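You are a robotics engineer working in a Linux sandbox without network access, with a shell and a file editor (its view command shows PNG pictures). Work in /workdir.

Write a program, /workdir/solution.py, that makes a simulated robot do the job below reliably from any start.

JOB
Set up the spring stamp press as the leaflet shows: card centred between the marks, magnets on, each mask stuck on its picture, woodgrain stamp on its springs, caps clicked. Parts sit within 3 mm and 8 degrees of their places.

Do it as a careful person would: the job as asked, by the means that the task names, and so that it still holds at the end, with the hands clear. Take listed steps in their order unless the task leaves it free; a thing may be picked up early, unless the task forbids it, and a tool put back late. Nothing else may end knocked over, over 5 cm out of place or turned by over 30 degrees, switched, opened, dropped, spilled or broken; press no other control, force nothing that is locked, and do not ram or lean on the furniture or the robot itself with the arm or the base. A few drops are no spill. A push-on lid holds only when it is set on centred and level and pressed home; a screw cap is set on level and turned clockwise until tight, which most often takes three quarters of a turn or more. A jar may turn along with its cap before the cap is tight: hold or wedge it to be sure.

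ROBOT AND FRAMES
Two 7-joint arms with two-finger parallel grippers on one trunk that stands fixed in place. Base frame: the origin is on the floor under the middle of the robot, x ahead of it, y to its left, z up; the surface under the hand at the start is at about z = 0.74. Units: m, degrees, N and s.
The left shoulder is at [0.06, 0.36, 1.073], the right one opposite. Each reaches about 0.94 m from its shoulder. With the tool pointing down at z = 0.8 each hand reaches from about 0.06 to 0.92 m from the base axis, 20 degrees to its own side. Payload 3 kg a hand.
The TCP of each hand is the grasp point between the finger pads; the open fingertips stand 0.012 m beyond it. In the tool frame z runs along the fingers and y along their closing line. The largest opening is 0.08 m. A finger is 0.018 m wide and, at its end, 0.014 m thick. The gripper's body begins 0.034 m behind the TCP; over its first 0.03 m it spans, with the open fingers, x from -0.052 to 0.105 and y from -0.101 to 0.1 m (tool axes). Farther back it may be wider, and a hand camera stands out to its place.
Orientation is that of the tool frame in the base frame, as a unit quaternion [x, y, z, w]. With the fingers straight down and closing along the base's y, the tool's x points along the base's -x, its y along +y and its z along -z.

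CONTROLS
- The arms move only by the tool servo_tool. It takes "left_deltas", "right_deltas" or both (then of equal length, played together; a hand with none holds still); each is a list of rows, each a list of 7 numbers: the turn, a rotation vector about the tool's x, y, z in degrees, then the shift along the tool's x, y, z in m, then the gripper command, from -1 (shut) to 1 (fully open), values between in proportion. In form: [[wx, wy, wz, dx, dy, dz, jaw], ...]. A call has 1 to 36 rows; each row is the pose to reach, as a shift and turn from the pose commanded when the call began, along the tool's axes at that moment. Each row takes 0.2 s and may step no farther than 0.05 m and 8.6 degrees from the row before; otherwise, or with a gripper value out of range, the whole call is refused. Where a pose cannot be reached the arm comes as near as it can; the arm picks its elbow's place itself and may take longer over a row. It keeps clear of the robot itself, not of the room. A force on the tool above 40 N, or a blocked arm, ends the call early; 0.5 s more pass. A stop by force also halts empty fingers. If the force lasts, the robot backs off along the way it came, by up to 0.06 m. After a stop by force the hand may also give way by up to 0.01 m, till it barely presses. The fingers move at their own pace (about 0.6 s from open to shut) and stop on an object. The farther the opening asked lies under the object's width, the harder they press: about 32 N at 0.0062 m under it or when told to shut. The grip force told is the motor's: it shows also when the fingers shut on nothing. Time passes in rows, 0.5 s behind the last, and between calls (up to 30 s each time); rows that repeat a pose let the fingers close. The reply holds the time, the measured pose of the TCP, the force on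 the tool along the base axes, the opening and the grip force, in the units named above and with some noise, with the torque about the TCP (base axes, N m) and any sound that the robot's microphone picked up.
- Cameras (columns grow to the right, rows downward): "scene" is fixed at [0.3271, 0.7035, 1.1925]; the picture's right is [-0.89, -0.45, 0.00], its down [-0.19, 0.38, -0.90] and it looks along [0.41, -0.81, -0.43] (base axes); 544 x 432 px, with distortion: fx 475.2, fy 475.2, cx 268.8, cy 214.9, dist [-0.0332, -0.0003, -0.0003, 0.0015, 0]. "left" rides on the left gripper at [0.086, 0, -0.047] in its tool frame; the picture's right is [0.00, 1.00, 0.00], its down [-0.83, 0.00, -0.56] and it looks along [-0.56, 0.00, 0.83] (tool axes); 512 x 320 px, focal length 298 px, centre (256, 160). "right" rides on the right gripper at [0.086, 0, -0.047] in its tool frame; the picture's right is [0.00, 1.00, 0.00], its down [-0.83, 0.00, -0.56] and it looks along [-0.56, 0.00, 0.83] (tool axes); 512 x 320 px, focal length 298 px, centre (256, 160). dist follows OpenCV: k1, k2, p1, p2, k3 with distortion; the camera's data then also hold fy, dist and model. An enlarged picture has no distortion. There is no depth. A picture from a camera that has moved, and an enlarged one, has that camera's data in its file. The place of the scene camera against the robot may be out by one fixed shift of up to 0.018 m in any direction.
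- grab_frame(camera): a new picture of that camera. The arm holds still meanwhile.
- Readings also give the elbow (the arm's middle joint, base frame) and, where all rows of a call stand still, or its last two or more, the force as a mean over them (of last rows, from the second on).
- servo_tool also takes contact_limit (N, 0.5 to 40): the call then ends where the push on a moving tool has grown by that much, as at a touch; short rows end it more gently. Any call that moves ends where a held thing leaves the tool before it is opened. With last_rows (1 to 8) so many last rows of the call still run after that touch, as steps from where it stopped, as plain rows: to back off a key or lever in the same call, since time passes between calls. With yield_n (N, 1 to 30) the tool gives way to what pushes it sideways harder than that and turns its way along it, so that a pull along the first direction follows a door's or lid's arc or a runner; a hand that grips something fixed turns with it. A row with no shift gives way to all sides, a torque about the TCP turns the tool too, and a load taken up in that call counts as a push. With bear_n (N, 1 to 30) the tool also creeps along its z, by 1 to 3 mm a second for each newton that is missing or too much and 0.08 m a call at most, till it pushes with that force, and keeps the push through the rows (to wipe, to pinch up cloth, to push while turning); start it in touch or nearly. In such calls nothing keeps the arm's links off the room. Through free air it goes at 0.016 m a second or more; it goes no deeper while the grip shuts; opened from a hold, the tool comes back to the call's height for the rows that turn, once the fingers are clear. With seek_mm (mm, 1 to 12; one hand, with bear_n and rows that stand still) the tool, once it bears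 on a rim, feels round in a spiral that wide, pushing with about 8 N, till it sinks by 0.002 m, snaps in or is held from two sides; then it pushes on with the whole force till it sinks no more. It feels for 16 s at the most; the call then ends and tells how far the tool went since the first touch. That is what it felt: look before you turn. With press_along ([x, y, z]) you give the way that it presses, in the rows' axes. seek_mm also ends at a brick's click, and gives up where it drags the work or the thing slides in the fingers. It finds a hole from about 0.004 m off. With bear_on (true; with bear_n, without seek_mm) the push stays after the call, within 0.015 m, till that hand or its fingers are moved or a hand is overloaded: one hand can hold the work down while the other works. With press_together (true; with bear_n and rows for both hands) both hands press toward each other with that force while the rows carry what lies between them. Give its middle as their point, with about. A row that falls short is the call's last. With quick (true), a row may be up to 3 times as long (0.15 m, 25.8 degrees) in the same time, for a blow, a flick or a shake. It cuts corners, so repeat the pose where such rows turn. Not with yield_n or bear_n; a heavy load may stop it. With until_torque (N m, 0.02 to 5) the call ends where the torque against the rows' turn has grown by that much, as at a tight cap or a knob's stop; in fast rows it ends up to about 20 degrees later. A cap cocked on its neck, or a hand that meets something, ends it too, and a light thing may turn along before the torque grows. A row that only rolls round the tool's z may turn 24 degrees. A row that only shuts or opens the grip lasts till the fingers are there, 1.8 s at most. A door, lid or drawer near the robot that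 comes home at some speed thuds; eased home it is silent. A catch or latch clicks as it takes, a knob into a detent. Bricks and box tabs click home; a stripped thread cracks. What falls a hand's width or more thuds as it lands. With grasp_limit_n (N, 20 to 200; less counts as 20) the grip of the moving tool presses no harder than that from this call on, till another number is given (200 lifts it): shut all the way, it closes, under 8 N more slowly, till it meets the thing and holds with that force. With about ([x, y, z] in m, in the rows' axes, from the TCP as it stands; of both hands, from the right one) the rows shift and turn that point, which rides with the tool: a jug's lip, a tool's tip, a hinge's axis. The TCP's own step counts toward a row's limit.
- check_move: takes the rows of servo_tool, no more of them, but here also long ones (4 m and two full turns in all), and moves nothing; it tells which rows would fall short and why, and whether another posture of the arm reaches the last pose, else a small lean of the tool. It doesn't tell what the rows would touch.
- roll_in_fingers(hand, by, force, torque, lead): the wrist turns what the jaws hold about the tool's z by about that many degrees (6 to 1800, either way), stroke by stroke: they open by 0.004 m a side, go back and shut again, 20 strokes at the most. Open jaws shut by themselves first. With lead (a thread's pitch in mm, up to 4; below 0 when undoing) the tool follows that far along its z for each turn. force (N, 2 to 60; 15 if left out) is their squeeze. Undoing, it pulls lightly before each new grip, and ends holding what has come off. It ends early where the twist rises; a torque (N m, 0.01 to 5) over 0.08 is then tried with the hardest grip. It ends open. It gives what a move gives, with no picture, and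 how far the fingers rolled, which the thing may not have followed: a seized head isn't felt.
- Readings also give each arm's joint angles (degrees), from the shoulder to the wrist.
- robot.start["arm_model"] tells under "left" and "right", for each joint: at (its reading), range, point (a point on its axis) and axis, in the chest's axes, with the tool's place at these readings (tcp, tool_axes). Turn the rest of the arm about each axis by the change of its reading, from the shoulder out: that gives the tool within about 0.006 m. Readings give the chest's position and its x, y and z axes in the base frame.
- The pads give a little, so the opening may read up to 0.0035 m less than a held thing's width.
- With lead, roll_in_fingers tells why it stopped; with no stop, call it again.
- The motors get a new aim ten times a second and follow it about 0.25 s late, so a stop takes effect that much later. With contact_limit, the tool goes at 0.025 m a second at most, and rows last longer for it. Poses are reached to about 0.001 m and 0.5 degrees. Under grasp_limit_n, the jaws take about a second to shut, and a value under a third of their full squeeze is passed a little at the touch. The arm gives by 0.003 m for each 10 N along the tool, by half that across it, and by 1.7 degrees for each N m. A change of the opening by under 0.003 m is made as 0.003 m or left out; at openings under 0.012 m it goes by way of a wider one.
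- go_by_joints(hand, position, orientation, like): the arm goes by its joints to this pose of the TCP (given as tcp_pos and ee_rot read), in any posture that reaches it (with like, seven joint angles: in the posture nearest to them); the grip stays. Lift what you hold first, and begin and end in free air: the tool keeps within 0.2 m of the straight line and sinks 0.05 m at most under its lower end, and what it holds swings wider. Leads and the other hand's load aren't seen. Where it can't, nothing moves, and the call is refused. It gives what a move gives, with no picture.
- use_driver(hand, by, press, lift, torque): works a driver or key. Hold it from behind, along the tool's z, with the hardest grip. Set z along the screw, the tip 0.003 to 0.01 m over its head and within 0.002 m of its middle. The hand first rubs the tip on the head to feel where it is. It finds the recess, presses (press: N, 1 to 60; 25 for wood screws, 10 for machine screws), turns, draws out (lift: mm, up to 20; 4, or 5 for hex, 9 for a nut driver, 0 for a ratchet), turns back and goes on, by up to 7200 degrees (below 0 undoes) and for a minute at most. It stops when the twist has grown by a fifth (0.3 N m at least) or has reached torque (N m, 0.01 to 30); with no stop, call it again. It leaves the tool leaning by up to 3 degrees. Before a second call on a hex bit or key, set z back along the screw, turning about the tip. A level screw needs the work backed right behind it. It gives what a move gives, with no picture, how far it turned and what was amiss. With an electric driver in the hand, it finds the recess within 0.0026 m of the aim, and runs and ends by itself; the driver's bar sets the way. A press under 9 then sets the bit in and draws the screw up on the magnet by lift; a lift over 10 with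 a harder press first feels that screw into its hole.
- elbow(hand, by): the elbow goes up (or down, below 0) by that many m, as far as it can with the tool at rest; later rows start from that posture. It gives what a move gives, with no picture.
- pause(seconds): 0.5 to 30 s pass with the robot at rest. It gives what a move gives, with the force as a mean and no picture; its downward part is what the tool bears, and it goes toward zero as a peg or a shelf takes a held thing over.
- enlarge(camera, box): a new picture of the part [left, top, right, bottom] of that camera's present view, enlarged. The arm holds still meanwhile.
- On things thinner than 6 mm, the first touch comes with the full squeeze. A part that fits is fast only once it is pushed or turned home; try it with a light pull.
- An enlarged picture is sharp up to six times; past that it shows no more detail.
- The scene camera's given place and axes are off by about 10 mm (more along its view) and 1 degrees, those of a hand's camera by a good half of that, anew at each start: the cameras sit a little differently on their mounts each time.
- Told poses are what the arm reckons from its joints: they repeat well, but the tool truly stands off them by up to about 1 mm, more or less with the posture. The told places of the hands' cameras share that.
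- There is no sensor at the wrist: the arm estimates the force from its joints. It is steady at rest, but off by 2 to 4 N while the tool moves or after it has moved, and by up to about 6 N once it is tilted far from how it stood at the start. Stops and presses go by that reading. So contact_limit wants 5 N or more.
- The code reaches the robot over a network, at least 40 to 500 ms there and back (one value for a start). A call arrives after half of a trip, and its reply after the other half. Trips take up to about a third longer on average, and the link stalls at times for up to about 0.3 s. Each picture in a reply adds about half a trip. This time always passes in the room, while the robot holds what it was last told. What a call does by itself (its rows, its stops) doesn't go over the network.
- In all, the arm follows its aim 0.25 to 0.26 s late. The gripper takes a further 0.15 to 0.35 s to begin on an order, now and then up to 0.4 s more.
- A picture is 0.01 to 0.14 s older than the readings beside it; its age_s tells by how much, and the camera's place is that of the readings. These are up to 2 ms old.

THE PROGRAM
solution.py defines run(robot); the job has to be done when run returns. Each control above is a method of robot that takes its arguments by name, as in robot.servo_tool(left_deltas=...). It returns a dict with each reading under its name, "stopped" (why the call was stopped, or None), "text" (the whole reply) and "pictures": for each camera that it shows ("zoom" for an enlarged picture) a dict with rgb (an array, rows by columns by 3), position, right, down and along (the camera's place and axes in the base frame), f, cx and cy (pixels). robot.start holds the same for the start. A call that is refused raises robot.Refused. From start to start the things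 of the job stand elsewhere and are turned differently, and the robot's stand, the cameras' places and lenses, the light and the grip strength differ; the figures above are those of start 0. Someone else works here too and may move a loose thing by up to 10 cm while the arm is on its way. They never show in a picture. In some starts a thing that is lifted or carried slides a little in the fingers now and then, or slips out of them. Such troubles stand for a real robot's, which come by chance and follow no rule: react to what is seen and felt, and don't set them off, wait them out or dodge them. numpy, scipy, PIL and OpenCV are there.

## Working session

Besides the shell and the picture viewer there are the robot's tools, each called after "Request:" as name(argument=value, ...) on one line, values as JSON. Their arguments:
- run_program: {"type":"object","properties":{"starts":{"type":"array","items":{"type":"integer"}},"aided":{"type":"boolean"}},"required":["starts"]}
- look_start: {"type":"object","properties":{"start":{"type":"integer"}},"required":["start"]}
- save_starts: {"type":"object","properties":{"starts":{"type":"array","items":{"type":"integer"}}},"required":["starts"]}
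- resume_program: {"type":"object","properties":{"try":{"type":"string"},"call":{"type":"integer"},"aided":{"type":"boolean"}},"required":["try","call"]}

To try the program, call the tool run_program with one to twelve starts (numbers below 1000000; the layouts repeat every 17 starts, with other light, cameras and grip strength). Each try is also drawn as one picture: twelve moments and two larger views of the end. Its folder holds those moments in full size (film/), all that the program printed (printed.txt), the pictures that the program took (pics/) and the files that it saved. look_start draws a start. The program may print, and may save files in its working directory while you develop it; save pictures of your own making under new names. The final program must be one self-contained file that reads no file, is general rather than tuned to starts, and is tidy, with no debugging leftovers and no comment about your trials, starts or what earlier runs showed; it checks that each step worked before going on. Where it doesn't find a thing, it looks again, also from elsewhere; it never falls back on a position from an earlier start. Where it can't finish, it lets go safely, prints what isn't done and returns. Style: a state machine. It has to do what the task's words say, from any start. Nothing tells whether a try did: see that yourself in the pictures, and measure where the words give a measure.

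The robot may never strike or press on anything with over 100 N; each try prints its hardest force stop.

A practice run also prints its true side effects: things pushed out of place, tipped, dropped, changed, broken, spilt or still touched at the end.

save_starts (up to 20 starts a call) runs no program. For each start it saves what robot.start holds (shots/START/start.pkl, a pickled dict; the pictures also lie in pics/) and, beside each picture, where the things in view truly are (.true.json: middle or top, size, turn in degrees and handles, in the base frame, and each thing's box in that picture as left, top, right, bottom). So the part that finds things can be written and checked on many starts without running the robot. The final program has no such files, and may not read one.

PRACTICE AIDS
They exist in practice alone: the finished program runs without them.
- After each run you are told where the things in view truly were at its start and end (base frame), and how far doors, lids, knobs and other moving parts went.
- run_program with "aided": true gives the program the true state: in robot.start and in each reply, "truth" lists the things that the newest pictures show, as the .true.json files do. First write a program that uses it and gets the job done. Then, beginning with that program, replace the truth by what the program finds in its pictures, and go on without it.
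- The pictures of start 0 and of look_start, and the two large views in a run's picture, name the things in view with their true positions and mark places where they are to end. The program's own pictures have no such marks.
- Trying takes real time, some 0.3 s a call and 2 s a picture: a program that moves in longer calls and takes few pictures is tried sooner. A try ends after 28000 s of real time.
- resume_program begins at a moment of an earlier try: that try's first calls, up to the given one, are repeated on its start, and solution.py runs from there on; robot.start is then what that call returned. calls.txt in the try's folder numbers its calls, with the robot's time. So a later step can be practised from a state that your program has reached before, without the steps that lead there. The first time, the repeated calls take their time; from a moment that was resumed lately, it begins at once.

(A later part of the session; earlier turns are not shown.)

```bash
cd /workdir && cat src/40_things.py src/50_calibration.py src/55_bench.py
```

```text
# ---------------------------------------------------------------- the things of the kit

TABLE_ROUGHLY = 0.74
PLATEN_HEIGHT = 16 * MM     # above the table
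POST_TIP = 49.5 * MM        # above the platen
RULER = box((-82.6, -70.4), (-82, 82), (-4, 4.2))
CORNER_MARKS = [mm((55 * x, 57 * y, 0), (55 * x, 71 * y, 0), (41 * x, 71 * y, 0))
                for x in (-1, 1) for y in (-1, 1)]
CROSS_LINES = [mm((0, -80, 0), (0, 80, 0)), mm((-68, 0, 0), (68, 0, 0))]
PRESS_BULK = np.concatenate([wall(ring(4, 49.5, (0, y), 8), 50) for y in (-100, 100)]
                            + [wall(rectangle(6, 82, 4.2, (-76.5, 0)), 4),
                               wall(rectangle(85, 118, -6), 8)])


def bare_press_model(view, pose):
    marks = np.concatenate([pieces(mark, 3.5 * MM) for mark in CORNER_MARKS])
    marks = marks[norm(abs(marks.mean(1)) - mm(55, 71, 0), axis=1) > 3 * MM]
    cross = np.concatenate([pieces(line, 14 * MM) for line in CROSS_LINES])
    return [(marks, "white", "line", 0.04), (cross, "white", "line", 0.015),
            (silhouette(view, pose, RULER, 12 * MM), "gold")]


def covered_press_model(view, pose):
    """What a card leaves to be seen of the press: the ruler and the ends of the cross lines."""
    cross = np.concatenate([pieces(line, 3 * MM) for line in CROSS_LINES])
    cross = cross[(abs(cross.mean(1)) > mm(57, 73, 1)).any(1)]
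    return [(cross, "white", "line", 0.015), (silhouette(view, pose, RULER, 5 * MM), "gold")]


def guess_press(view, near, half, yaws):
    step, size = 2 * MM, 120 * MM
    ruler = contrast(drawn([RULER[[0, 2, 6, 4]]], size, step), 3)
    lines = contrast(drawn(CORNER_MARKS + CROSS_LINES, size, step, False), 4)
    return scan(view, near, half, step, yaws, yellow=spinning(ruler), lines=spinning(lines))[0]


def find_bare_press(view, near, half, yaws):
    """The press's pose in a view whose camera need not be calibrated yet, or None."""
    pose, _ = fit([view], bare_press_model, guess_press(view, near, half, yaws), "xyzZ", (8, 5))
    pose, share = fit([view], bare_press_model, pose, "xyzXYZ", (3, 2))
    return pose if share > 0.7 else None


def hidden(view, pose, outline, solid, margin):
    """Which pieces of an outline a view shows within the outline of a solid."""
    hull = cv2.convexHull(view.pixels(pose(solid)).astype(np.float32))
    least = -margin * view.scale(pose.p)
    return np.array([max(cv2.pointPolygonTest(hull, tuple(end), True) for end in ends) > least
                     for ends in view.pixels(pose(outline))])


class Thing:
    """A part of the kit.

    `span` is how much a close picture of it takes in, `sure` the share of its edges that make
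    a finding, and `blur` how far (mm) they may seem to lie from their places.
    """

    span, sure, blur = 70 * MM, 0.7, 0.7
    symmetries = [Pose()]

    def held_model(self, view, pose):
        """The edges that tell how it sits between the fingers."""
        return self.model(view, pose)

    def is_shown(self, view, pose):
        return view.shows(pose(np.array(list(itertools.product(*self.bounds.T))))).sum() >= 6


class Round(Thing):
    """A small round part; its origin is the middle of its foot."""

    symmetries = [level((0, 0, 0), yaw) for yaw in range(0, 360, 15)]

    def __init__(self, name, cue, edges, profile):
        self.name, self.cue, self.edges = name, cue, edges
        self.solid = lathe(*profile)
        self.radius, self.height = np.max(profile, axis=0)
        self.middle = mm(0, 0, self.height / 2)
        self.bulk = wall(ring(self.radius, self.height, count=12), self.height)
        self.bounds = mm((-10, -10, 0), (10, 10, self.height))

    def model(self, view, pose):
        return [(silhouette(view, pose, self.solid, 4 * MM), *self.edges)]

    def stances(self, view, middle, reaches, within):
        """Fits of it about a point: standing, and lying every way round."""
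        centred = Pose(-self.middle)
        yield fit([view], self.model, level(middle) * centred, "xy", reaches, within)
        for yaw in range(0, 360, 45):
            lying = Pose(middle, turn(z=yaw) @ turn(y=90)) * centred
            pose, share = fit([view], self.model, lying, "yzX", (6, *reaches), within)
            yield pose, share - 0.05

    def guesses(self, view, ground):
        found = []
        for point, area in patches(view, self.cue, ground + self.middle[2], 0.9 * self.radius):
            if 0.4 < area / (2 * self.radius * self.height) < 1.8:
                fits = self.stances(view, point, (5, 3, 2), 1)
                standing = next(fits)
                found.append(standing if standing[1] > 0.6 else max(fits, key=score))
        return ranked(found, 0.6)

    def settle(self, view, guess):
        best = sorted(self.stances(view, guess(self.middle), (5, 3), 0.7), key=score)[-3:]
        return max((self.refine([view], pose) for pose, _ in best),
                   key=lambda result: result[1] - 0.1 * is_fallen(result[0]))

    def refine(self, views, pose):
        return fit(views, self.model, pose, "xyzX" if 45 < pose.tilt < 135 else "xyz", (3, 2, 1.5))

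    def verify(self, view, target):
        return fit([view], self.model, target, "xy", (4, 3, 2, 1.5))


class Spring(Round):
    sure = 0.6

    def held_model(self, view, pose):
        """Too little of it shows between the fingers; its post will centre it."""
        return []


class Magnet(Round):
    """The foot of its knob is of no use for measuring: it is mirrored in the disc below."""

    DISC = pieces(ring(9.2, 5), 3 * MM)

    def model(self, view, pose):
        knob = silhouette(view, pose, self.solid, 3 * MM)
        disc = self.DISC[~hidden(view, pose, self.DISC, self.solid, MM)]
        return [(knob[knob[..., 2].min(1) > 7 * MM], *self.edges), (disc, "colour", "change")]

    def held_model(self, view, pose):
        """The near rim of the disc, where the red of the knob's mirror image ends."""
        facing = level((0, 0, 0), heading(pose.local(view.pose.p)))
        return [(facing(pieces(ring(9, 5)[[2, 1, 0, -2, -3]], 0.7 * MM)), *self.edges)]


class Cap(Round):
    FLIP = Pose(mm(0, 0, 18), turn(y=180))

    def settle(self, view, guess):
        """Also tells its ends apart: the foot is the one with the bore."""
        pose, share = super().settle(view, guess)
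        facing = pose if pose.local(view.pose.p)[2] > self.middle[2] else pose * self.FLIP
        bore, face = (view.plan("dark", facing, ring(radius, 18)[:, None]).mean()
                      for radius in (2.5, 6))
        return facing * self.FLIP if bore - face > 0.15 else facing, share

    def verify(self, view, target):
        return fit([view], self.model, target, "xyz", (4, 3, 2, 1.5))


class Mask(Thing):
    """A blue sheet with an upright tab at its origin; its shape is in tenths of a millimetre."""

    sure = 0.65
    middle = mm(0, 0, 3)
    TAB = box((-6, 6), (-0.8, 0.8), (0, 16.4))
    bulk = wall(rectangle(6, 0.8, 16.4), 16)
    bounds = mm((-24, -20, -0.5), (24, 20, 16.4))

    def __init__(self, name, place, vein, outline):
        self.name, self.place = name, mm(*place, 0)
        self.vein, self.outline = (np.c_[np.reshape(points, (-1, 2)), np.zeros(len(points) // 2)]
                                   * 0.1 * MM for points in (vein, outline + outline[:2]))
        self.area = cv2.contourArea((self.outline[:, :2] / MM).astype(np.float32))

    def model(self, view, pose):
        rim, vein = pieces(self.outline[::-1], 2 * MM), pieces(self.vein, 2 * MM)
        rim, vein = (part[~hidden(view, pose, part, self.TAB, 0.5 * MM)] for part in (rim, vein))
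        return [(rim, "blue", "edge", 0.03), (vein, "dark", "line", 0.04),
                (silhouette(view, pose, self.TAB, 3 * MM), "colour", "change", 0.03)]

    def guesses(self, view, ground):
        return ranked([(level(point - self.middle), -abs(np.log(area / (0.9 * self.area + 50))))
                       for point, area in patches(view, "sky", ground + self.middle[2], 4)], -1)

    def settle(self, view, guess):
        views, step = [view], 0.5 * MM

        def kernel(yaw):
            spin = level((0, 0, 0), yaw)
            tab = view.pixels(guess(spin(self.TAB))).astype(np.float32)
            tab = guess.local(view.at_height(cv2.convexHull(tab)[:, 0], guess.p[2]))
            return contrast(drawn([spin(self.outline), tab], 30 * MM, step), 5)

        tries = []
        for pose in scan(view, guess, 38 * MM, step, range(0, 360, 6), blue=kernel):
            if len(tries) < 5 and all(abs(wrap(pose.yaw - other.yaw)) > 15 for other in tries):
                tries.append(pose)
        tries += [tries[0] * level((0, 0, 0), 180)]
        results = [fit(views, self.model, fit(views, self.model, pose, "xyzZ", (2.5, 1.5))[0],
                       "xyzZ", (0.8,), 0.3) for pose in tries]
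        return max(results, key=score)

    def refine(self, views, pose):
        return fit(views, self.model, pose, "xyzZ", (2.5, 1.5, 0.8))

    def verify(self, view, target):
        """The picture on the card has the same outline, so the blue within it must show too."""
        pose, share = fit([view], self.model, target, "xyZ", (3, 2, 1))
        inner = np.r_[0.55 * self.outline, 0.8 * self.outline]
        return pose, min(share, view.plan("azure", pose, inner[:, None]).mean())


class Card(Thing):
    """The card; its origin is the middle of its printed face."""

    name = "card"
    span, blur = 0.3, 1.3
    middle = mm(0, 0, 0)
    OUTLINE = rectangle(54, 70)
    bulk = wall(OUTLINE, 1)
    bounds = mm((-54, -70, -1), (54, 70, 0))

    def model(self, view, pose):
        rim = pieces(self.OUTLINE, 7 * MM)
        return [(rim[norm(abs(rim.mean(1)) - mm(54, 70, 0), axis=1) > 17 * MM], "white", "edge")]

    def guesses(self, view, ground):
        step = 3 * MM
        kernel = contrast(drawn([self.OUTLINE], 105 * MM, step), 4)
        near = level(view.at_height(view.centre, ground + 12 * MM))
        found = scan(view, near, 0.3, step, range(0, 180, 4), paper=spinning(kernel))[0]
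        return ranked([self.settle(view, found)], 0.5)

    def settle(self, view, guess):
        pose, _ = fit([view], self.model, guess, "xyzZ", (12, 8, 5))
        pose, share = fit([view], self.model, pose, "xyzZ", (2, 1.5))
        ink = np.concatenate([pieces(mask.outline + mask.place, MM)[:, 0] for mask in MASKS])
        ways = [pose, pose * level((0, 0, 0), 180)]
        darkness = [view.plan("dark", way, ink[:, None]).mean() for way in ways]
        return ways[np.argmax(darkness)], share

    def refine(self, views, pose):
        return fit(views, self.model, pose, "xyzZ", (4, 2, 1.5), self.blur)

    def verify(self, view, target):
        kernel = contrast(drawn([self.OUTLINE], 104 * MM, 2 * MM), 4)
        guess = scan(view, target, 0.14, 2 * MM, range(-30, 31, 3), paper=spinning(kernel))[0]
        return max((fit([view], self.model, pose, "xyZ", (4, 2, 1.5), self.blur)
                    for pose in (target, guess)), key=score)


class Bar(Thing):
    """The clear stamp bar; its origin is the middle of its plate's underside."""

    name = "stamp bar"
    span, sure = 0.3, 0.55
    symmetries = [Pose(), level((0, 0, 0), 180)]
    middle = mm(0, 0, 22)
    PLATE = box((-25.8, 25.8), (-114, 114), (0, 8))
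    KNOB = lathe((10.8, 8), (14.8, 17.5), (14.8, 32.3), (13.1, 34.1))
    bulk = np.r_[wall(rectangle(26, 114, 8), 12), wall(ring(15, 34.5), 26)]
    bounds = mm((-26, -114, -3.5), (26, 114, 8))

    def knob_model(self, view, pose):
        return [(silhouette(view, pose, self.KNOB, 4 * MM), "dark", "edge", 0.15)]

    def model(self, view, pose):
        rim = silhouette(view, pose, self.PLATE, 8 * MM)
        rim = rim[~hidden(view, pose, rim, self.KNOB, MM)]
        return self.knob_model(view, pose) + [(rim, "pale", "edge", 0.02)]

    def guesses(self, view, ground):
        found = [fit([view], self.knob_model, level(point - self.middle), "xy", (6, 3), 1.5)
                 for point, area in patches(view, "black", ground + self.middle[2], 14)
                 if 400 < area < 1900]
        return ranked([self.settle(view, knob) for knob in ranked(found, 0.6)], 0.4)

    def settle(self, view, guess):
        step = 2 * MM
        kernel = spinning(contrast(drawn([rectangle(26, 114)], 130 * MM, step), 4))
        plan = view.plan("pale", guess, square(130 * MM, step) + UP * 4 * MM)
        yaw = max(range(0, 180, 3), key=lambda yaw: (plan * kernel(yaw)).sum())
        pose, _ = fit([view], self.model, guess * level((0, 0, 0), yaw), "xyzZ", (12, 8))
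        return fit([view], self.model, pose, "xyzXYZ", (8, 5, 3, 2), 0.7)

    def refine(self, views, pose):
        return fit(views, self.model, pose, "xyzXYZ", (4, 3, 2), 0.7)

    def verify(self, view, target):
        return fit([view], self.model, target, "xyzXZ", (4, 3, 2), 0.7, damping=0.5)


CARD, BAR = Card(), Bar()
MAGNET = Magnet("magnet", "scarlet", ("red", "edge", 0.08), [(6.5, 4), (6.5, 18.8), (5.5, 20)])
SPRING = Spring("spring", "steel", ("paper", "edge", 0.04), [(6.8, 0.5), (6.8, 31.5)])
CAP = Cap("cap", "yellow", ("ochre", "edge", 0.08), [(9, 0), (9, 16.8), (8, 18)])
MASKS = [
    Mask("beech mask", (29, -14), [150, 174, 40, 60, -78, -74],
         [162, 186, 22, 172, -19, 164, -71, 142, -120, 100, -148, 52, -160, 22, -168, -12, -175,
          -92, -174, -184, -101, -167, -1, -157, 44, -146, 71, -132, 94, -117, 130, -80, 162, -22,
          170, -2, 176, 34, 176, 92]),
    Mask("birch mask", (-29, 4), [-155, -65, -85, -43, -35, 0],
         [-100, 156, -134, 110, -154, 70, -162, 32, -164, -66, -146, -86, -56, -152, -14, -168, 28,
          -166, -10, -126, 50, -122, 84, -106, 76, -88, 46, -64, 102, -58, 128, -44, 94, -20, 86,
          -8, 122, 2, 140, 18, 124, 40, 146, 54, 140, 74, 166, 90, 138, 104, 104, 98, 92, 120, 68,
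          114, 60, 162, 40, 134, 18, 120, 6, 170, -38, 120, -68, 72, -80, 126]),
    Mask("maple mask", (17, 40), [-48, -143, -23, -70, 43, 60, 100, 157],
         [122, 198, 82, 186, 52, 168, 12, 172, -8, 150, -28, 94, -34, 96, -42, 130, -54, 140, -72,
          144, -104, 176, -142, 122, -168, 114, -168, 82, -152, 32, -158, 28, -214, 40, -234, 36,
          -200, -34, -202, -58, -180, -82, -164, -92, -178, -110, -172, -118, -122, -136, -46,
          -144, -8, -186, 10, -196, 24, -194, 36, -182, 62, -196, 86, -200, 112, -186, 138, -182,
          158, -168, 168, -154, 136, -120, 166, -114, 204, -94, 202, -74, 234, -22, 182, 8, 124,
          10, 150, 26, 170, 52, 174, 80, 162, 92, 132, 108, 138, 140, 126, 166]),
    Mask("small acorn mask", (-38, -53), [-45, 27, -20, 37, 5, 41, 30, 37, 48, 28],
         [10, 94, 0, 83, -25, 72, -48, 54, -55, 44, -56, 24, -42, -30, -26, -68, -4, -89, 16, -95,
          24, -92, 39, -79, 48, -61, 56, -14, 56, 10, 52, 41, 44, 60]),
    Mask("large acorn mask", (-5, -40), [-58, 58, -35, 65, 5, 53, 45, 13, 74, -56],
         [92, 106, 74, 111, 60, 101, 48, 98, 6, 98, -22, 93, -42, 86, -60, 71, -66, 54, -90, 29,
          -112, -16, -114, -47, -112, -68, -96, -92, -70, -105, -42, -111, 5, -105, 50, -87, 92,
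          -55, 110, -36, 116, -16, 112, 22, 92, 68]),
]
# ---------------------------------------------------------------- calibration and survey

def calibrated(sightings, platen=None):
    """A camera's mount, the press's pose and how many of the (view, pose found in it) pairs agree.

    `platen` is the height at which the fingers felt the platen, if they have.
    """
    for view, _ in sightings:
        view.pose = view.told
    groups = [traced([view], bare_press_model, pose, 2) for view, pose in sightings]
    traces = sum(groups, [])
    first = level(sightings[0][1].p, sightings[0][1].yaw)

    def unpack(v):
        return Pose().nudged(v[:6]), first.nudged([*v[6:9], 0, 0, v[9]])

    def residuals(v):
        mount, press = unpack(v)
        for view, _ in sightings:
            view.pose = view.told * mount
        felt = np.full(30, 0 if platen is None else 0.3 * (press.p[2] - platen) / MM)
        return np.r_[misses(traces, press), felt, v[:3] / 15, v[3:6] / 0.6]

    rough = least_squares(residuals, np.zeros(10), loss="soft_l1").x
    result = least_squares(residuals, rough, loss="cauchy", f_scale=0.5)
    mount, press = unpack(result.x)
    return mount, press, sum(np.median(abs(misses(group, press))) < 0.35 for group in groups)


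def standing_points(views, table):
    """Points of whatever stands well above the table, by stereo from shifted views."""
    first = views[0]
    pixels = np.dstack(np.meshgrid(*map(np.arange, first.size))).astype(float)
    heights = first.pose.p[2] - 1 / np.linspace(1 / (first.pose.p[2] - table),
                                                1 / (first.pose.p[2] - table - 0.17), 64)
    textures = []
    for view in views:
        image = np.log(cv2.GaussianBlur(view.rgb, (0, 0), 0.8) + 0.08)
        textures.append(image - cv2.GaussianBlur(image, (0, 0), 4))
    costs = []
    for z in heights:
        points = first.at_height(pixels, z)
        unlike = [abs(sample(texture, view.pixels(points)) - textures[0]).sum(2)
                  for view, texture in zip(views[1:], textures[1:])]
        costs.append(cv2.blur(sum(unlike), (7, 7)))
    costs = np.array(costs)
    best = costs.argmin(0)
    rivals = np.where(abs(np.arange(len(heights))[:, None, None] - best) > 4, costs, np.inf)
    sure = (costs.min(0) + 0.01 < 0.65 * rivals.min(0)) & (heights[best] > table + 30 * MM)
    labels = np.where(sure, best, -50).astype(np.int16)
    cv2.filterSpeckles(labels, -50, 60, 1)
    chosen = (labels >= 0) & (first.rays(pixels)[..., 2] < 0)
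    points = first.at_height(pixels[chosen], heights[best[chosen], None])
    return grounded(np.unique(np.round(points / (6 * MM)), axis=0) * 6 * MM, table)


def grounded(points, table):
    """Leaves out the small clusters of points that float in the air: they are false matches."""
    tree = cKDTree(points)
    _, labels = connected_components(tree.sparse_distance_matrix(tree, 19 * MM))
    footed = np.isin(labels, labels[points[:, 2] < table + 65 * MM])
    return points[footed | (np.bincount(labels)[labels] > 60)]
# ---------------------------------------------------------------- what stands where

class Bench:
    """The places of the press, of the kit's things and of whatever else stands in the way."""

    def __init__(self):
        self.press = None
        self.middle = np.array([0.66, 0, 0])    # of the kit: where the press stood at first
        self.card = None                # in the press's frame, once it lies there
        self.doubted = False
        self.table = TABLE_ROUGHLY
        self.clutter = np.zeros((0, 3))
        self.bumps = np.zeros((0, 3))   # where the fingertips met something unseen
        self.seen = {}                  # thing: the poses in which it was last seen lying loose
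        self.vacated = {"left": [], "right": []}
        self.seated = {}                # step: its thing's pose in the press's frame

    def put_press(self, pose):
        self.press, self.table = pose, pose.p[2] - PLATEN_HEIGHT
        self.sweep(pose, box((-85, 85), (-105, 105), (0, 50)), 12 * MM)

    def press_model(self, view, pose):
        if self.card is None:
            return bare_press_model(view, pose)
        rim = self.card(CARD.model(view, pose * self.card)[0][0])
        return covered_press_model(view, pose) + [(rim, "white", "edge")]

    def confirm_press(self, view):
        """Makes sure from close by that the press has not been moved, and refines its pose.

        After one doubt the press is sought anew, and that finding stands even if little shows here.
        """
        pose, share = fit([view], self.press_model, self.press, "xyZ", (4, 2, 1.5), 0.7, damping=1)
        self.doubted = share < 0.45 and not self.doubted
        if self.doubted:
            raise Trouble("the press is no longer where it was")
        if share >= 0.45:
            self.put_press(pose)

    def obstacles(self, without=None):
        """Points of everything in the way; `without` is the place of a thing to leave out."""
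        if self.press is None:
            return self.clutter
        loose = [pose(thing.bulk) for thing, poses in self.seen.items() for pose in poses
                 if without is None or apart(pose.p, without) > 12 * MM]
        seated = [self.press(pose(step.thing.bulk)) for step, pose in self.seated.items()]
        return np.concatenate([self.clutter, self.bumps, self.press(PRESS_BULK), *loose, *seated])

    def sweep(self, pose, corners, margin):
        """Drops from the clutter what lies within a thing that is known in its own right."""
        points = pose.local(self.clutter)
        inside = ((points > corners.min(0) - margin) & (points < corners.max(0) + margin)).all(1)
        self.clutter = self.clutter[~inside]

    def screened(self, view, point):
        """Whether something tall, such as the leaflet, stands between a camera and a point."""
        tall = self.clutter[self.clutter[:, 2] > self.table + 70 * MM] - view.pose.p
        sight = (point - view.pose.p) / norm(point - view.pose.p)
        return (norm(np.cross(tall, sight), axis=1) < 10 * MM).any()

    def spot(self, x, y):
        """The point of the table that lies so far from the middle of the kit."""
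        return np.array([self.middle[0] + x, self.middle[1] + y, self.table])

    def on_press(self, point):
        return (abs(self.press.local(point)[:2]) < mm(85, 118)).all()

    def is_seated(self, point):
        return any(apart(self.press(pose.p), point) < 9 * MM for pose in self.seated.values())

    def note(self, view, things):
        """Takes note of the loose things that a view shows, and forgets those that have gone."""
        for thing in things:
            unseen = [pose for pose in self.seen.get(thing, []) if not thing.is_shown(view, pose)]
            shown = [pose for pose in thing.guesses(view, self.table + 8 * MM)
                     if not self.screened(view, pose.p) and not self.is_seated(pose.p)]
            kept = [old for old in unseen if all(apart(old.p, new.p) > 20 * MM for new in shown)]
            self.seen[thing] = sorted(shown + kept, key=lambda pose: (not self.on_press(pose.p),
                                                                      is_fallen(pose)))
            for pose in shown:
                self.sweep(pose, thing.bulk, 15 * MM)

    def expect(self, thing, pose):
        self.seen.setdefault(thing, []).insert(0, pose)

    def forget(self, point):
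        self.seen = {thing: [pose for pose in poses if apart(pose.p, point) > 15 * MM]
                     for thing, poses in self.seen.items()}
```

```bash
cd /workdir && cat src/60_arm.py
```

```text
# ---------------------------------------------------------------- the arms

DOWN = turn(y=180)
OPEN = 80 * MM
RULED_OUT = 100             # the cost from which a pose is not used
FINGERTIP = 12.5 * MM
LONGEST_STRETCH = 0.711     # from shoulder to wrist, a little short of a straight arm
BODY = mm(((-22, -101, -60), (22, 101, -33)), ((-33, -101, -110), (33, 101, -60)),
          ((-55, -20, -100), (0, 20, -44)), ((-45, -45, -260), (45, 45, -110)),
          ((0, -8, -90), (92, 8, -60)))
CAMERA_CASE = mm((-8, -14, -33), (20, 14, -5))      # from the lens, along the tool's axes
SIDE_ROOM = 0.56            # from the middle of the kit; there may be a wall beyond
SPIN = (-103.0, 193.0)      # the wrist's roll, toward the robot's middle, short of its stops


def hand_axes(yaw, tilt=0.0, roll=0.0):
    """Tool axes; at yaw 0 the camera is on the robot's side, and tilt lowers the camera."""
    return turn(z=yaw) @ turn(y=-tilt) @ turn(x=roll) @ DOWN


def finger_boxes(opening):
    """The fingers as boxes in the tool frame, each given by its lowest and highest corner."""
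    gap = opening / 2 / MM
    return np.array([np.sort(mm((-half, side * gap, top), (half, side * (gap + thick), end)), 0)
                     for side in (-1, 1) for half, thick, top, end
                     in ((9, 14, -6, 12.5), (10, 19, -18, -6), (11, 27, -33, -18))])


def box_gaps(boxes, points):
    """How near the points come to each box."""
    outside = np.maximum(boxes[:, :1] - points, points - boxes[:, 1:]).clip(0)
    return np.sqrt((outside ** 2).sum(2).min(1, initial=1.0))


def lowest(pose, boxes, up=UP):
    """The height of the lowest corner of boxes that are given in that frame."""
    return pose.p @ up + (boxes * (up @ pose.axes)).min(1).sum(1).min()


class Arm:
    """One arm with its gripper and camera."""

    def __init__(self, robot, side, bench):
        self.robot, self.side, self.bench = robot, side, bench
        self.load = None    # the thing in the fingers and its pose in the tool frame
        self.width = 0.0    # how wide it is between them
        start = robot.start
        self.reading = start
        self.aim, self.jaw = self.pose, OPEN
        self.inward = -1 if side == "left" else 1
        self.shoulder = (np.array(start["chest position"])
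                         + np.array(start["arm_model"][side]["point"][0]) @ start["chest axes"])
        self.home = Pose(self.shoulder + (0.36, 0, -0.04), hand_axes(0))
        self.mount = Pose()
        self.platen = None  # the platen's height as this arm reckons it, once calibrated
        self.heard = []
        self.told_camera = self.pose.inverse() * View(start["pictures"][side], Pose()).told

    @property
    def pose(self):
        return Pose(self.read("tcp_pos"), Rotation.from_quat(self.read("ee_rot")).as_matrix())

    @property
    def camera(self):
        """The camera's pose in the tool frame."""
        return self.told_camera * self.mount

    def read(self, name):
        return self.reading[f"{self.side}_{name}"]

    # -- what it can reach

    def azimuth(self, point):
        return heading(point - self.shoulder)

    def stretch(self, pose):
        flange, along = pose((0, 0, -0.207)), pose.axes[:, 2]
        back = self.shoulder - flange
        across = back - (back @ along) * along
        return norm(back - 0.088 * across / norm(across))

    def split(self, pose):
        """A pose's lean (a rotation vector) and its yaw, counted as the wrist would take it."""
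        upright = pose.axes @ DOWN.T
        axis = np.cross(UP, upright[:, 2])
        lean = axis * Pose(axes=upright).tilt / max(norm(axis), 1e-9)
        middle = self.azimuth(pose.p) + self.inward * np.mean(SPIN)
        return lean, middle + wrap(heading((turn(*-lean) @ upright)[:, 0]) - middle)

    def spin(self, pose):
        return self.inward * (self.split(pose)[1] - self.azimuth(pose.p))

    def strain(self, pose):
        """How hard the arm finds a pose: 0 is easy, infinite is beyond it."""
        stretch, spin = self.stretch(pose), self.spin(pose)
        if stretch > LONGEST_STRETCH or not SPIN[0] <= spin <= SPIN[1]:
            return np.inf
        return 2 * ramp(stretch, 0.685, LONGEST_STRETCH) ** 2 + (spin / 180) ** 2

    def between(self, start, end, step=40 * MM, angle=8.0):
        """Poses on a straight way to `end` that turn the wrist the way round that it can go."""
        (lean0, yaw0), (lean1, yaw1) = self.split(start), self.split(end)
        turning = norm(lean1 - lean0) + abs(yaw1 - yaw0)
        count = int(np.ceil(max(norm(end.p - start.p) / step, turning / angle, 1)))
        return [Pose(start.p + (end.p - start.p) * s,
                     turn(*lean0 + (lean1 - lean0) * s) @ hand_axes(yaw0 + (yaw1 - yaw0) * s))
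                for s in np.linspace(0, 1, count + 1)[1:]]

    # -- what it would hit

    def room(self, pose, points, opening):
        """The gaps between the parts of the hand in that pose and their surroundings."""
        body = np.r_[BODY, [self.camera.p + CAMERA_CASE]]
        near = pose.local(points[apart(points, pose.p) < 0.22])
        inward = np.array([0, self.inward, 0])
        return np.r_[box_gaps(np.r_[body, finger_boxes(opening)], near),
                     lowest(pose, body) - self.bench.table - 24 * MM,
                     lowest(pose, body, inward) - self.inward * self.bench.middle[1] + SIDE_ROOM]

    def risk(self, pose, points, opening, lifts=(0, 20, 45)):
        """What speaks against coming down to a pose: 0 is nothing, infinite rules it out."""
        strain = self.strain(pose)
        if strain == np.inf:
            return strain
        gaps = np.min([self.room(pose.shifted(UP * lift * MM), points, opening)
                       for lift in lifts], 0)
        return strain + 3 * (ramp(gaps, 16 * MM, 0) ** 2).sum() + RULED_OUT * (gaps < 2 * MM).sum()

    def best(self, options, points, opening, lifts=(0, 20, 45)):
        """Of (pose, cost) pairs, the one with the least cost and risk together, and that sum."""
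        chosen, least = None, RULED_OUT
        for pose, cost in sorted(options, key=lambda option: option[1] + self.strain(option[0])):
            if cost + self.strain(pose) >= least:
                break
            cost += self.risk(pose, points, opening, lifts)
            if cost < least:
                chosen, least = pose, cost
        return chosen, least

    def headroom(self, pose, points):
        """The smallest gap around the hand and its load on their way through a pose."""
        if self.stretch(pose) > LONGEST_STRETCH + 3 * MM:
            return -1.0
        floor = self.bench.table + 26 * MM
        gaps = [*self.room(pose, points, self.read("opening")),
                lowest(pose, finger_boxes(self.read("opening"))) - floor]
        if self.load:
            bounds, held = self.load[0].bounds[None], pose * self.load[1]
            gaps += [*box_gaps(bounds, held.local(points)), lowest(held, bounds) - floor]
        return min(gaps)

    # -- moving

    def reckoned_aim(self):
        """The pose that the motors aim at; the joints stick a little to either side of it."""
        off = self.aim.inverse() * self.pose
        if norm(off.p) > 1.5 * MM or norm(turn_of(off.axes)) > 1.2:
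            return self.pose
        return self.aim * Pose(off.p / 3, turn(*turn_of(off.axes) / 3))

    def play(self, poses, jaws=None, **options):
        """Goes through poses, one to a row, and tells why it stopped, or None."""
        base = self.reckoned_aim()
        rows = list(zip(poses, jaws or [self.jaw] * len(poses)))
        while rows:
            deltas = []
            while rows and len(deltas) < 24:
                change = base.inverse() * rows[0][0]
                if deltas and norm(turn_of(change.axes)) > 160:
                    break
                last, self.jaw = rows.pop(0)
                deltas.append([*map(float, turn_of(change.axes)), *map(float, change.p),
                               float(np.clip(2 * self.jaw / OPEN - 1, -1, 1))])
            self.reading = self.robot.servo_tool(**{f"{self.side}_deltas": deltas}, **options)
            self.heard += [self.reading["heard"]] if self.reading.get("heard") else []
            if self.reading["stopped"]:
                self.aim = self.pose
                if "left the tool" in self.reading["stopped"]:
                    self.load = None
                return self.reading["stopped"]
            self.aim = base = last
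        return None

    def way(self, *goals, step=40 * MM):
        poses = [goals[0]]
        for goal in goals[1:]:
            poses += self.between(poses[-1], goal, step)
        return poses[1:]

    def go(self, *goals, exact=False):
        """Moves through free air by way of the goals."""
        step = (25 if self.load else 40) * MM
        stopped = self.play(self.way(self.pose, *goals, goals[-1], step=step))
        if not stopped and norm(self.pose.p - goals[-1].p) > (0.7 if exact else 3) * MM:
            stopped = self.play(self.way(self.pose, goals[-1], step=step))
        if stopped:
            raise Trouble(f"the {self.side} arm was stopped: {stopped}")
        if norm(self.pose.p - goals[-1].p) > 4 * MM:
            raise Trouble(f"the {self.side} arm fell short")

    def travel(self, goal, exact=False):
        """Goes to a pose by the lowest way that keeps the hand and its load clear."""
        points, routes = self.bench.obstacles(), []
        for drawn_in, height in itertools.product((0, 0.25, 0.45), (60, 75, 90, 110, 135, 170, 220)):
            route = [pose.shifted(UP * max(0, self.bench.table + height * MM - pose.p[2]))
                     for pose in (self.pose, goal)]
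            if drawn_in:
                route[1:1] = [pose.shifted((self.shoulder - pose.p) * (drawn_in, drawn_in, 0))
                              for pose in route]
            gap = min(self.headroom(pose, points) for pose in self.way(*route, step=15 * MM))
            routes.append((route, gap))
            if gap > 14 * MM:
                break
        self.go(*ranked(routes, -np.inf)[0], goal, exact=exact)

    def feel(self, *goals, limit=7, step=1.5 * MM):
        """Creeps by way of the goals or to the first touch, and tells how far short it ended."""
        self.play(self.way(self.pose, *goals, step=step), contact_limit=limit)
        return norm(self.pose.p - goals[-1].p)

    def ease(self, goal):
        """Goes to a pose on a way that should be free, and tells whether it was."""
        return any(self.feel(goal, step=3 * MM) < 1.5 * MM for _ in range(2))

    def note_bump(self):
        reach = self.read("opening") / 2 + 7 * MM
        tips = self.pose([(0, side * reach, FINGERTIP) for side in (-1, 1)])
        self.bench.bumps = np.r_[self.bench.bumps, tips]

    def refresh(self):
        self.reading = self.robot.pause(seconds=0.5)

    def rise(self, height=45 * MM):
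        self.go(self.pose.shifted(UP * height))

    def set_jaw(self, opening, **options):
        self.play([self.pose], [opening], **options)
        return self.read("opening")

    def is_loaded(self):
        """Whether the jaws are shut on their load; a thin one does not hold them apart."""
        return self.load is not None and (self.width < 3 * MM or self.read("opening") > 0.6 * MM)

    def has_load(self):
        return self.is_loaded() and -3.5 * MM < self.read("opening") - self.width < 2 * MM

    def take(self, thing, pose, grip, squeeze):
        self.load, self.width = (thing, self.pose.inverse() * pose), grip.width
        self.set_jaw(0, grasp_limit_n=squeeze)
        self.bench.forget(pose.p)
        if not self.has_load():
            self.bench.expect(thing, pose)
            self.let_go(grip.wide)
            raise Trouble(f"the fingers did not shut on the {thing.name}")
        if isinstance(thing, Mask) and apart(pose.p, self.bench.press.p) > 0.12:
            self.bench.vacated[self.side].append(pose.p)

    def let_go(self, opening, lift=45 * MM):
        self.load = None
        self.set_jaw(opening)
        self.rise(lift)

    # -- looking

    def aimed(self, target, distance, axes):
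        """The tool pose, with these axes, in which the camera looks at a target."""
        return Pose(target - axes @ self.camera((0, 0, distance)), axes)

    def vantage(self, target, distance, yaws=(0, -30, 30, 60), tilts=(-15, -5, 5, 15, 25)):
        """A clear pose for looking down on a target as steeply as may be, or None."""
        options = [(self.aimed(target, distance,
                               hand_axes(self.azimuth(target) + self.inward * yaw, tilt)),
                    ((tilt + 20) / 25) ** 2 + rank / 4)
                   for rank, yaw in enumerate(yaws) for tilt in tilts]
        points = self.bench.obstacles()
        if self.load:
            options = [option for option in options if self.headroom(option[0], points) > 10 * MM]
        return self.best(options, points, self.read("opening"), (-15, 0))[0]

    def visit(self, target, distance, **choice):
        """Points the camera at a target from above, and tells whether the hand could get there."""
        pose = self.vantage(target, distance, **choice)
        if pose:
            self.travel(pose)
        return bool(pose)

    def look(self, target, distance, **choice):
        return self.snap() if self.visit(target, distance, **choice) else None

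    def view(self, picture):
        return View(picture, self.mount, self.pose, finger_boxes(self.read("opening")))

    def snap(self):
        return self.view(self.robot.grab_frame(camera=self.side)["pictures"][self.side])

    def zoom(self, point, width):
        """An enlarged picture whose height takes in `width` round a point."""
        view = self.view(self.robot.start["pictures"][self.side])
        view.pose = self.pose * self.camera
        share = np.clip(width * view.scale(point) / view.size[1], 1 / 6, 1)
        half = view.size * share / 2
        middle = np.clip(view.pixels(point), half, view.size - half)
        frame = [*map(float, middle - half), *map(float, middle + half)]
        return self.view(self.robot.enlarge(camera=self.side, box=frame)["pictures"]["zoom"])
```

```bash
cd /workdir && cat src/70_steps.py
```

```text
# ---------------------------------------------------------------- the steps of the leaflet

class Grip:
    """A way to hold a thing: the tool's pose in the thing's frame, and the jaws' openings.

    `tips` is the height (mm) of the fingertips over the thing's origin, and `skews` are the
    turns of the thing that the closing jaws put right by themselves.
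    """

    def __init__(self, tips, yaw, tilt, width=0, slack=0, skews=(0,)):
        axes, lean = hand_axes(yaw, tilt), np.radians(abs(tilt))
        pads = tips + 6.5 * np.cos(lean) + 9 * np.sin(lean)
        self.pose = Pose(mm(0, 0, pads) - axes @ mm(0, 0, 6), axes)
        self.width, self.wide, self.loose = mm(width, width + slack, width + 7)
        self.cost, self.skews = (tilt / 25) ** 2, skews


class Step:
    """One part of the leaflet: a thing, its place on the press and how it gets there."""

    side = "right"
    squeeze = 20
    clearance = 22 * MM     # from the thing's place up to where it is first held over it
    TILTS = range(-35, 26, 5)

    def __init__(self, name, thing, place, grips=()):
        self.name, self.thing, self.place, self.grips = name, thing, level(place), grips
        self.found = self.view = self.grip = None
        self.source = None  # where it was taken from

    def target(self, bench):
        return bench.press * self.place

    def goal(self, bench):
        """Where the thing is set down next."""
        return self.target(bench)

    def reach_for(self, arm, pose, held, points, opening, skews=(0,)):
        """The best tool pose for having the thing in a pose, and what speaks against it."""
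        return arm.best([(pose * way * level((0, 0, 0), skew) * held, abs(skew) / 10)
                         for way in self.thing.symmetries for skew in skews], points, opening)

    def grip_between(self, arm, start, end):
        """The grip that best suits both poses of the thing, with the tool's pose at the first."""
        points, plans = arm.bench.obstacles(without=self.found.p), []
        for grip in self.grips:
            _, there = self.reach_for(arm, end, grip.pose, points, grip.loose)
            if there < RULED_OUT:
                tool, here = self.reach_for(arm, start, grip.pose, points, grip.wide, grip.skews)
                plans.append(((grip, tool), -grip.cost - here - there))
        return next(iter(ranked(plans, -RULED_OUT)), None)

    def plan(self, arm):
        return self.grip_between(arm, self.found, self.target(arm.bench))

    def look_again(self, arm):
        """Makes sure from close by that the thing is still there, and refines its pose."""
        view = arm.zoom(self.found(self.thing.middle), self.thing.span)
        sight = (self.found.p - self.view.pose.p) / norm(self.found.p - self.view.pose.p)
        poses = [self.thing.refine([self.view, view], self.found.shifted(sight * depth * MM))
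                 for depth in (0, -5, 5, -10, 10)]
        pose, _ = max(poses, key=score)
        if support(view, self.thing.model, pose, self.thing.blur) < self.thing.sure - 0.2:
            raise Trouble(f"the {self.name} is no longer where it was")
        return pose

    def pick(self, arm):
        plan = self.plan(arm)
        if plan is None:
            raise Trouble("no grip on it is within reach and clear of its surroundings")
        self.grip, tool = plan
        arm.jaw = self.grip.wide
        arm.travel(tool.shifted(UP * 45 * MM))
        found = self.look_again(arm)
        tool, self.found = found * self.found.inverse() * tool, found
        arm.go(tool.shifted(UP * 28 * MM), exact=True)
        if not arm.ease(tool):
            arm.note_bump()
            raise Trouble(f"the fingers met something on their way to the {self.name}")
        arm.take(self.thing, tool * self.grip.pose.inverse(), self.grip, self.squeeze)
        if not arm.bench.on_press(found.p):
            self.source = found
        arm.rise(30 * MM)

    def in_hand(self, arm, view):
        """The thing's pose in the tool frame, as a view shows it between the fingers."""
        thing, held = arm.load

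        def model(view, tool):
            return [(held(outline), *rest)
                    for outline, *rest in thing.held_model(view, tool * held)]

        tool, _ = fit([view], model, arm.pose, "z", (8, 4), damping=0.2)
        tool, share = fit([view], model, tool, "xyzYZ", (3, 2, 1.5), 0.7,
                          np.array([2, 3, 0.3, 0.7, 0.7]))
        return arm.pose.inverse() * tool * held if share > 0.5 else held

    def carry(self, arm):
        """Brings the thing over its place; gives the tool's pose for seating it."""
        bench = arm.bench
        tool, _ = self.reach_for(arm, self.goal(bench), arm.load[1].inverse(), bench.obstacles(),
                                 self.grip.loose)
        if tool is None:
            raise Trouble(f"the hand cannot bring the {self.name} to its place")
        way = self.goal(bench).inverse() * tool * arm.load[1]
        arm.travel(tool.shifted(UP * self.clearance))
        view = arm.snap()
        if not arm.has_load():
            raise Trouble(f"the {self.name} has shifted in the fingers or left them")
        bench.confirm_press(view)
        arm.load = self.thing, self.in_hand(arm, view)
        return self.goal(bench) * way * arm.load[1].inverse()

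    def lower(self, arm, tool):
        """Lowers the thing until it bears on its place."""
        arm.go(tool.shifted(UP * self.clearance), exact=True)
        if arm.feel(tool.shifted(-UP * 4 * MM)) > 7 * MM:
            raise Trouble(f"the {self.name} met something above its place")

    def seat(self, arm, tool):
        self.lower(arm, tool)
        arm.let_go(self.grip.loose)

    def put_back(self, arm):
        """Sets the thing down where it came from."""
        bench = arm.bench
        tool, _ = self.reach_for(arm, self.source, arm.load[1].inverse(), bench.obstacles(),
                                 self.grip.loose)
        if tool is None:
            raise Trouble(f"the hand cannot bring the {self.name} back")
        arm.travel(tool.shifted(UP * 25 * MM), exact=True)
        arm.feel(tool.shifted(-UP * 4 * MM))
        arm.let_go(self.grip.loose)
        bench.expect(self.thing, self.source)

    def inspect(self, arm):
        """The thing's pose in the frame of its place, or None where it is not seen there."""
        target = self.target(arm.bench)
        arm.visit(target(self.thing.middle), 0.2 + self.thing.span / 5)
        self.view = arm.zoom(target(self.thing.middle), self.thing.span)
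        self.found, share = self.thing.verify(self.view, target)
        error = target.inverse() * self.found
        return error if share > self.thing.sure - 0.15 and norm(error.p) < 10 * MM else None

    def is_right(self, error, slack=1.0):
        return norm(error.p) < slack * 2 * MM and abs(error.yaw) < slack * 5


class MagnetStep(Step):
    def __init__(self, name, x, y):
        super().__init__(name, MAGNET, mm(x, y, 1), [Grip(7.5, 0, t, 13, 14) for t in self.TILTS])

    def lower(self, arm, tool):
        """Stops just short of the card: held any closer, the magnet would jerk the press."""
        arm.go(tool.shifted(UP * self.clearance), exact=True)
        if not arm.ease(tool.shifted(UP * 3.3 * MM)):
            raise Trouble(f"the {self.name} met something above its place")


class MaskStep(Step):
    side = "left"

    def __init__(self, mask):
        ways = list(itertools.product((0, 180), self.TILTS))
        super().__init__(mask.name, mask, mask.place + mm(0, 0, 0.6),
                         [Grip(3.5, yaw + 90, tilt, 12, 12) for yaw, tilt in ways]
                         + [Grip(3.5, yaw, tilt, 1.6, 14, range(-30, 31, 10)) for yaw, tilt in ways])
        self.layover = None

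    def target(self, bench):
        return bench.press * bench.card * self.place

    def goal(self, bench):
        return self.layover or self.target(bench)

    def plan(self, arm):
        """Where no one grip serves both ends, the mask is first set down in a handier pose."""
        target, self.layover = self.target(arm.bench), None
        plan = super().plan(arm)
        spots = [self.found.p, *arm.bench.vacated[self.side]]
        for skew, spot in itertools.product((0, -40, 40), spots):
            layover = level(spot, target.yaw + skew)
            if not plan and self.grip_between(arm, layover, target):
                plan = self.grip_between(arm, self.found, layover)
                self.layover = layover
        return plan

    def seat(self, arm, tool):
        """Sets the mask down and, on its picture, presses it on with about 10 N."""
        self.lower(arm, tool)
        if not self.layover:
            arm.play([arm.pose.shifted(-UP * z * MM) for z in (2, 4, 5, 5, 5, 5, 2, 0.5)])
        arm.let_go(self.grip.loose, 22 * MM)
        if not self.layover:
            self.pat(arm)

    def pat(self, arm):
        """Beds the freed mask down by a light push of the shut fingertips on top of its tab."""
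        top, options = self.target(arm.bench) * Pose(mm(0, 0, 16.4)), []
        ways = [*itertools.product(range(0, 360, 30), [0]), *itertools.product((0, 180), self.TILTS)]
        for yaw, tilt in ways:
            tip = Pose(mm(9 * np.sign(tilt), 3, 0) + (0, 0, FINGERTIP))
            tool = top * Pose(axes=hand_axes(yaw, tilt)) * tip.inverse()
            options.append((tool, abs(tilt) / 10 + abs(arm.spin(tool) - arm.spin(arm.pose)) / 90))
        tool, _ = arm.best(options, arm.bench.obstacles(), 0)
        if tool:
            arm.jaw = 0
            arm.go(tool.shifted(UP * 10 * MM), tool.shifted(UP * 4 * MM))
            arm.play([tool.shifted(UP * z * MM) for z in (1, -1, -3, -3, -3, -3, -1, 1, 4, 15)])


class SpringStep(Step):
    clearance = POST_TIP + 12 * MM

    def __init__(self, name, y):
        super().__init__(name, SPRING, mm(0, y, -4), [Grip(13.5, 0, t, 14, 14) for t in self.TILTS])

    def lower(self, arm, tool):
        arm.go(tool.shifted(UP * self.clearance), exact=True)
        short = arm.feel(tool, step=2.5 * MM)
        if short > POST_TIP - 8 * MM:
            raise Trouble(f"the {self.name} did not go over its post")
        if short > 2 * MM:
            arm.feel(tool, limit=10)


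class BarStep(Step):
    squeeze = 200
    clearance = 31 * MM

    def __init__(self):
        super().__init__(BAR.name, BAR, mm(0, 0, 28.3),
                         [Grip(14.5, yaw, tilt, 30, 24) for yaw in range(0, 180, 15)
                          for tilt in range(-20, 21, 5)])

    def lower(self, arm, tool):
        arm.go(tool.shifted(UP * self.clearance), exact=True)
        short = arm.feel(tool)
        if short > 2 * MM:
            arm.play([arm.pose] * 12, bear_n=7, yield_n=3,
                     press_along=[float(v) for v in -arm.pose.axes[2]])
        if arm.pose.p[2] - tool.p[2] > 18 * MM:
            raise Trouble("the stamp bar did not go over the posts")

    def is_right(self, error):
        return norm(error.p) < 3 * MM and error.tilt < 3


class CapStep(Step):
    squeeze = 200

    def __init__(self, name, y):
        super().__init__(name, CAP, mm(0, y, 37), [Grip(4.5, 0, t, 18, 14) for t in self.TILTS])
        self.clicked = False

    def lower(self, arm, tool):
        arm.go(tool.shifted(UP * self.clearance), exact=True)
        arm.heard.clear()
        short = arm.feel(tool.shifted(-UP * 10 * MM)) - 10 * MM
        if short > 8 * MM:
            raise Trouble(f"the {self.name} did not go over its post")
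        for limit in (16, 28):
            if not arm.heard:
                arm.feel(tool.shifted(-UP * 20 * MM), limit=limit)
        self.clicked = bool(arm.heard)

    def is_right(self, error):
        return self.clicked and norm(error.p) < 3 * MM


class Righting(Step):
    """One move toward standing a fallen part up, on the bare table in front of the kit.

    It is first laid there with its top toward the robot. Taken with the hand leaning as far as it
    can one way, and set down with it leaning the other way, it then drops onto its foot.
    """

    TIPS = 2.5              # mm over the ground
    LEANS = 32, -47

    def __init__(self, step):
        super().__init__(step.name, step.thing, mm(0, 0, 0))
        self.found, self.view, self.putting = step.found, step.view, None

    def plan(self, arm):
        thing, bench = self.thing, arm.bench
        points, middle = bench.obstacles(without=self.found.p), self.found(thing.middle)
        spot = max((bench.spot(-0.23, -y * arm.inward) for y in (0.16, 0.1, 0.22, 0.04)),
                   key=lambda spot: min(apart(points, spot).min(), 0.11))
        front, lying = level(spot, arm.azimuth(spot)), self.found.tilt < 135
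        ground = level(middle - UP * (thing.radius if lying else thing.height / 2) * MM,
                       heading(-self.found.axes[:, 2]) if lying else front.yaw)
        waist = Pose(mm(-7 if thing is MAGNET else -2, 0, 0) * lying)
        if apart(middle, spot) < 70 * MM and abs(wrap(ground.yaw - front.yaw)) < 40:
            grip, end = (Grip(self.TIPS, 0, lean, 2 * thing.radius, 16) for lean in self.LEANS)
            plans = [((grip, waist * grip.pose, 0, front * end.pose), 0)]
        else:
            plans = []
            for yaw, tilt, skew, side in itertools.product(range(0, 360, 90), (-20, 0, 20),
                                                           (0, -15, 15), (0, -5, 5)):
                endwise = lying and yaw % 180
                grip = Grip(self.TIPS, yaw, tilt, thing.height if endwise else 2 * thing.radius, 14)
                held = (Pose(mm(0, side, 0)) if endwise else waist) * grip.pose
                cost = sum(arm.risk(way * held, points, grip.wide, (0, 25))
                           for way in (ground * level((0, 0, 0), skew), front))
                cost += grip.cost + (not endwise) + abs(skew) / 10 + abs(side) / 4
                plans.append(((grip, held, skew, front * held), -cost))
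        for grip, held, skew, self.putting in ranked(plans, -RULED_OUT):
            grip.pose = self.found.inverse() * ground * held
            return grip, ground * level((0, 0, 0), skew) * held
        return None

    def carry(self, arm):
        arm.travel(self.putting.shifted(UP * 45 * MM))
        return self.putting

    def seat(self, arm, tool):
        arm.go(tool.shifted(UP * 16 * MM))
        arm.feel(tool.shifted(-UP * 6 * MM), limit=5, step=MM)
        arm.bench.expect(self.thing, arm.pose * arm.load[1])
        arm.let_go(self.grip.wide)


class CardStep(Step):
    """The card is raised where it juts out from its rest, and laid down over its far edge.

    Until the jaws shut on it, and after they open, it lies on the heel of the lower pad.
    """

    side = "left"
    squeeze = 200
    HEEL = -4.5 * MM            # along the tool
    HEEL_HEIGHT = 22.3 * MM     # over the table, with the fingertip just clear of it
    REST_HEIGHT = 24 * MM
    ON_REST = 47, 111           # the y of the line that the card turns about, and how far off
    ON_PLATEN = 62, 142         # the heel is then; the shutting jaws squeeze the card out a little

    def __init__(self):
        super().__init__(CARD.name, CARD, mm(0, 0, 1))

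    def propping(self, frame, hinge, slope, pitch, opening):
        """The tool pose in which the heel bears a sloping card, to one side of the near post.

        The card rises at `slope` toward the robot, and the fingers point `pitch` below the level.
        """
        heel = mm(34, hinge[0], 0) - turn(x=-slope) @ mm(0, hinge[1], 0)
        axes = turn(x=90 - pitch) @ DOWN
        return frame * Pose(heel - axes @ (0, -opening / 2, self.HEEL), axes)

    def hinged(self, frame, hinge, rows, first, last):
        """Tool poses and jaw openings for going from one (slope, pitch, opening) to another."""
        stages = np.linspace(first, last, rows + 1)[1:]
        return [self.propping(frame, hinge, *stage) for stage in stages], list(stages[:, 2])

    def under(self, bench, back):
        """The tool pose with the lower finger on the table, `back` short of its place."""
        frame = level((*self.found.p[:2], bench.table + self.HEEL_HEIGHT), self.found.yaw)
        return self.propping(frame * Pose((0, -back, 0)), self.ON_REST, 0, 46, OPEN)

    def pick(self, arm):
        bench, arm.jaw = arm.bench, OPEN
        if bench.on_press(self.found.p) or self.found.p[2] < bench.table + 15 * MM:
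            raise Trouble("the card lies flat, with no room for a finger below it")
        arm.travel(self.under(bench, 30 * MM).shifted(UP * 50 * MM))
        self.found = self.look_again(arm)
        arm.go(self.under(bench, 30 * MM).shifted(UP * 5 * MM), exact=True)
        if arm.feel(self.under(bench, 20 * MM), self.under(bench, -2 * MM), limit=14) > 3 * MM:
            raise Trouble("the fingers met something on their way to the card")
        rest = level((*self.found.p[:2], bench.table + self.REST_HEIGHT), self.found.yaw), self.ON_REST
        arm.play(*self.hinged(*rest, 21, (0, 46, OPEN), (17, 45, 14 * MM)))
        arm.play([self.propping(*rest, 17, 45, 10 * MM)] * 2, [0, 0], grasp_limit_n=self.squeeze)
        arm.load, arm.width = (CARD, self.propping(Pose(), self.ON_PLATEN, 0, 0, 0).inverse()), MM
        arm.go(*self.hinged(*rest, 7, (17, 45, 9 * MM), (30, 30, 0))[0])
        arm.rise(40 * MM)
        bench.forget(self.found.p)

    def footing(self, bench):
        return self.propping(bench.press, self.ON_PLATEN, 35, 35, 0).shifted(UP * MM)

    def carry(self, arm):
        arm.travel(self.footing(arm.bench).shifted(UP * 50 * MM))
        arm.bench.confirm_press(arm.snap())
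        return self.footing(arm.bench)

    def seat(self, arm, tool):
        platen = arm.bench.press, self.ON_PLATEN
        arm.go(tool.shifted(UP * 10 * MM), tool, exact=True)
        arm.load = None
        arm.play([self.propping(*platen, 35, 35, 12 * MM)] * 3, [12 * MM] * 3)
        arm.play(*self.hinged(*platen, 22, (35, 35, 12 * MM), (9.8, 43, OPEN)))
        arm.go(arm.pose.shifted(arm.bench.press.axes @ mm(0, -20, 0)))
        arm.rise(90 * MM)

    def inspect(self, arm):
        return arm.bench.card and self.place.inverse() * arm.bench.card

    def is_right(self, error):
        return norm(error.p) < 2.5 * MM and abs(error.yaw) < 3

    def centre(self, arm):
        """Slides the card to the middle under the tips of the spread fingers.

        It goes by a detour, since the card only turns with the fingers while it slides.
        """
        press, error, opening = arm.bench.press, self.inspect(arm), 66 * MM
        options = [(press * error * level(mm(0, y, 1)) * Grip(0, yaw, tilt).pose,
                    (tilt / 5) ** 2 + (y / 15) ** 2 + abs(abs(yaw) - 90) / 30)
                   for y in (0, -15, 15, -30) for yaw in range(-180, 180, 15) for tilt in (0, 5, 10)]
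        tool, _ = arm.best(options, arm.bench.obstacles(), opening)
        if tool is None:
            raise Trouble("the hand cannot reach the card on the press")
        arm.jaw = opening
        arm.travel(tool.shifted(UP * 45 * MM))
        arm.bench.confirm_press(arm.snap())
        arm.go(tool.shifted(UP * 6 * MM), exact=True)
        arm.feel(tool.shifted(-UP * 6 * MM))
        arm.play([arm.pose.shifted(-UP * 5 * MM)] * 3)
        start = arm.pose
        goal = press * error.inverse() * press.inverse() * start
        aside = Pose(goal.p + press.axes @ mm(8, 0, 0), turn(z=-error.yaw / 2) @ start.axes)
        arm.play(arm.way(start, aside, goal, goal, step=2 * MM))
        arm.play([goal] * 2)
        arm.play([arm.pose.shifted(UP * height * MM) for height in (3, 6, 12, 25, 45)])


def leaflet():
    """The steps in the leaflet's order."""
    return [CardStep(), MagnetStep("far magnet", -42, 55), MagnetStep("near magnet", 42, -55),
            *map(MaskStep, MASKS), SpringStep("far spring", 100), SpringStep("near spring", -100),
            BarStep(), CapStep("far cap", 100), CapStep("near cap", -100)]
```

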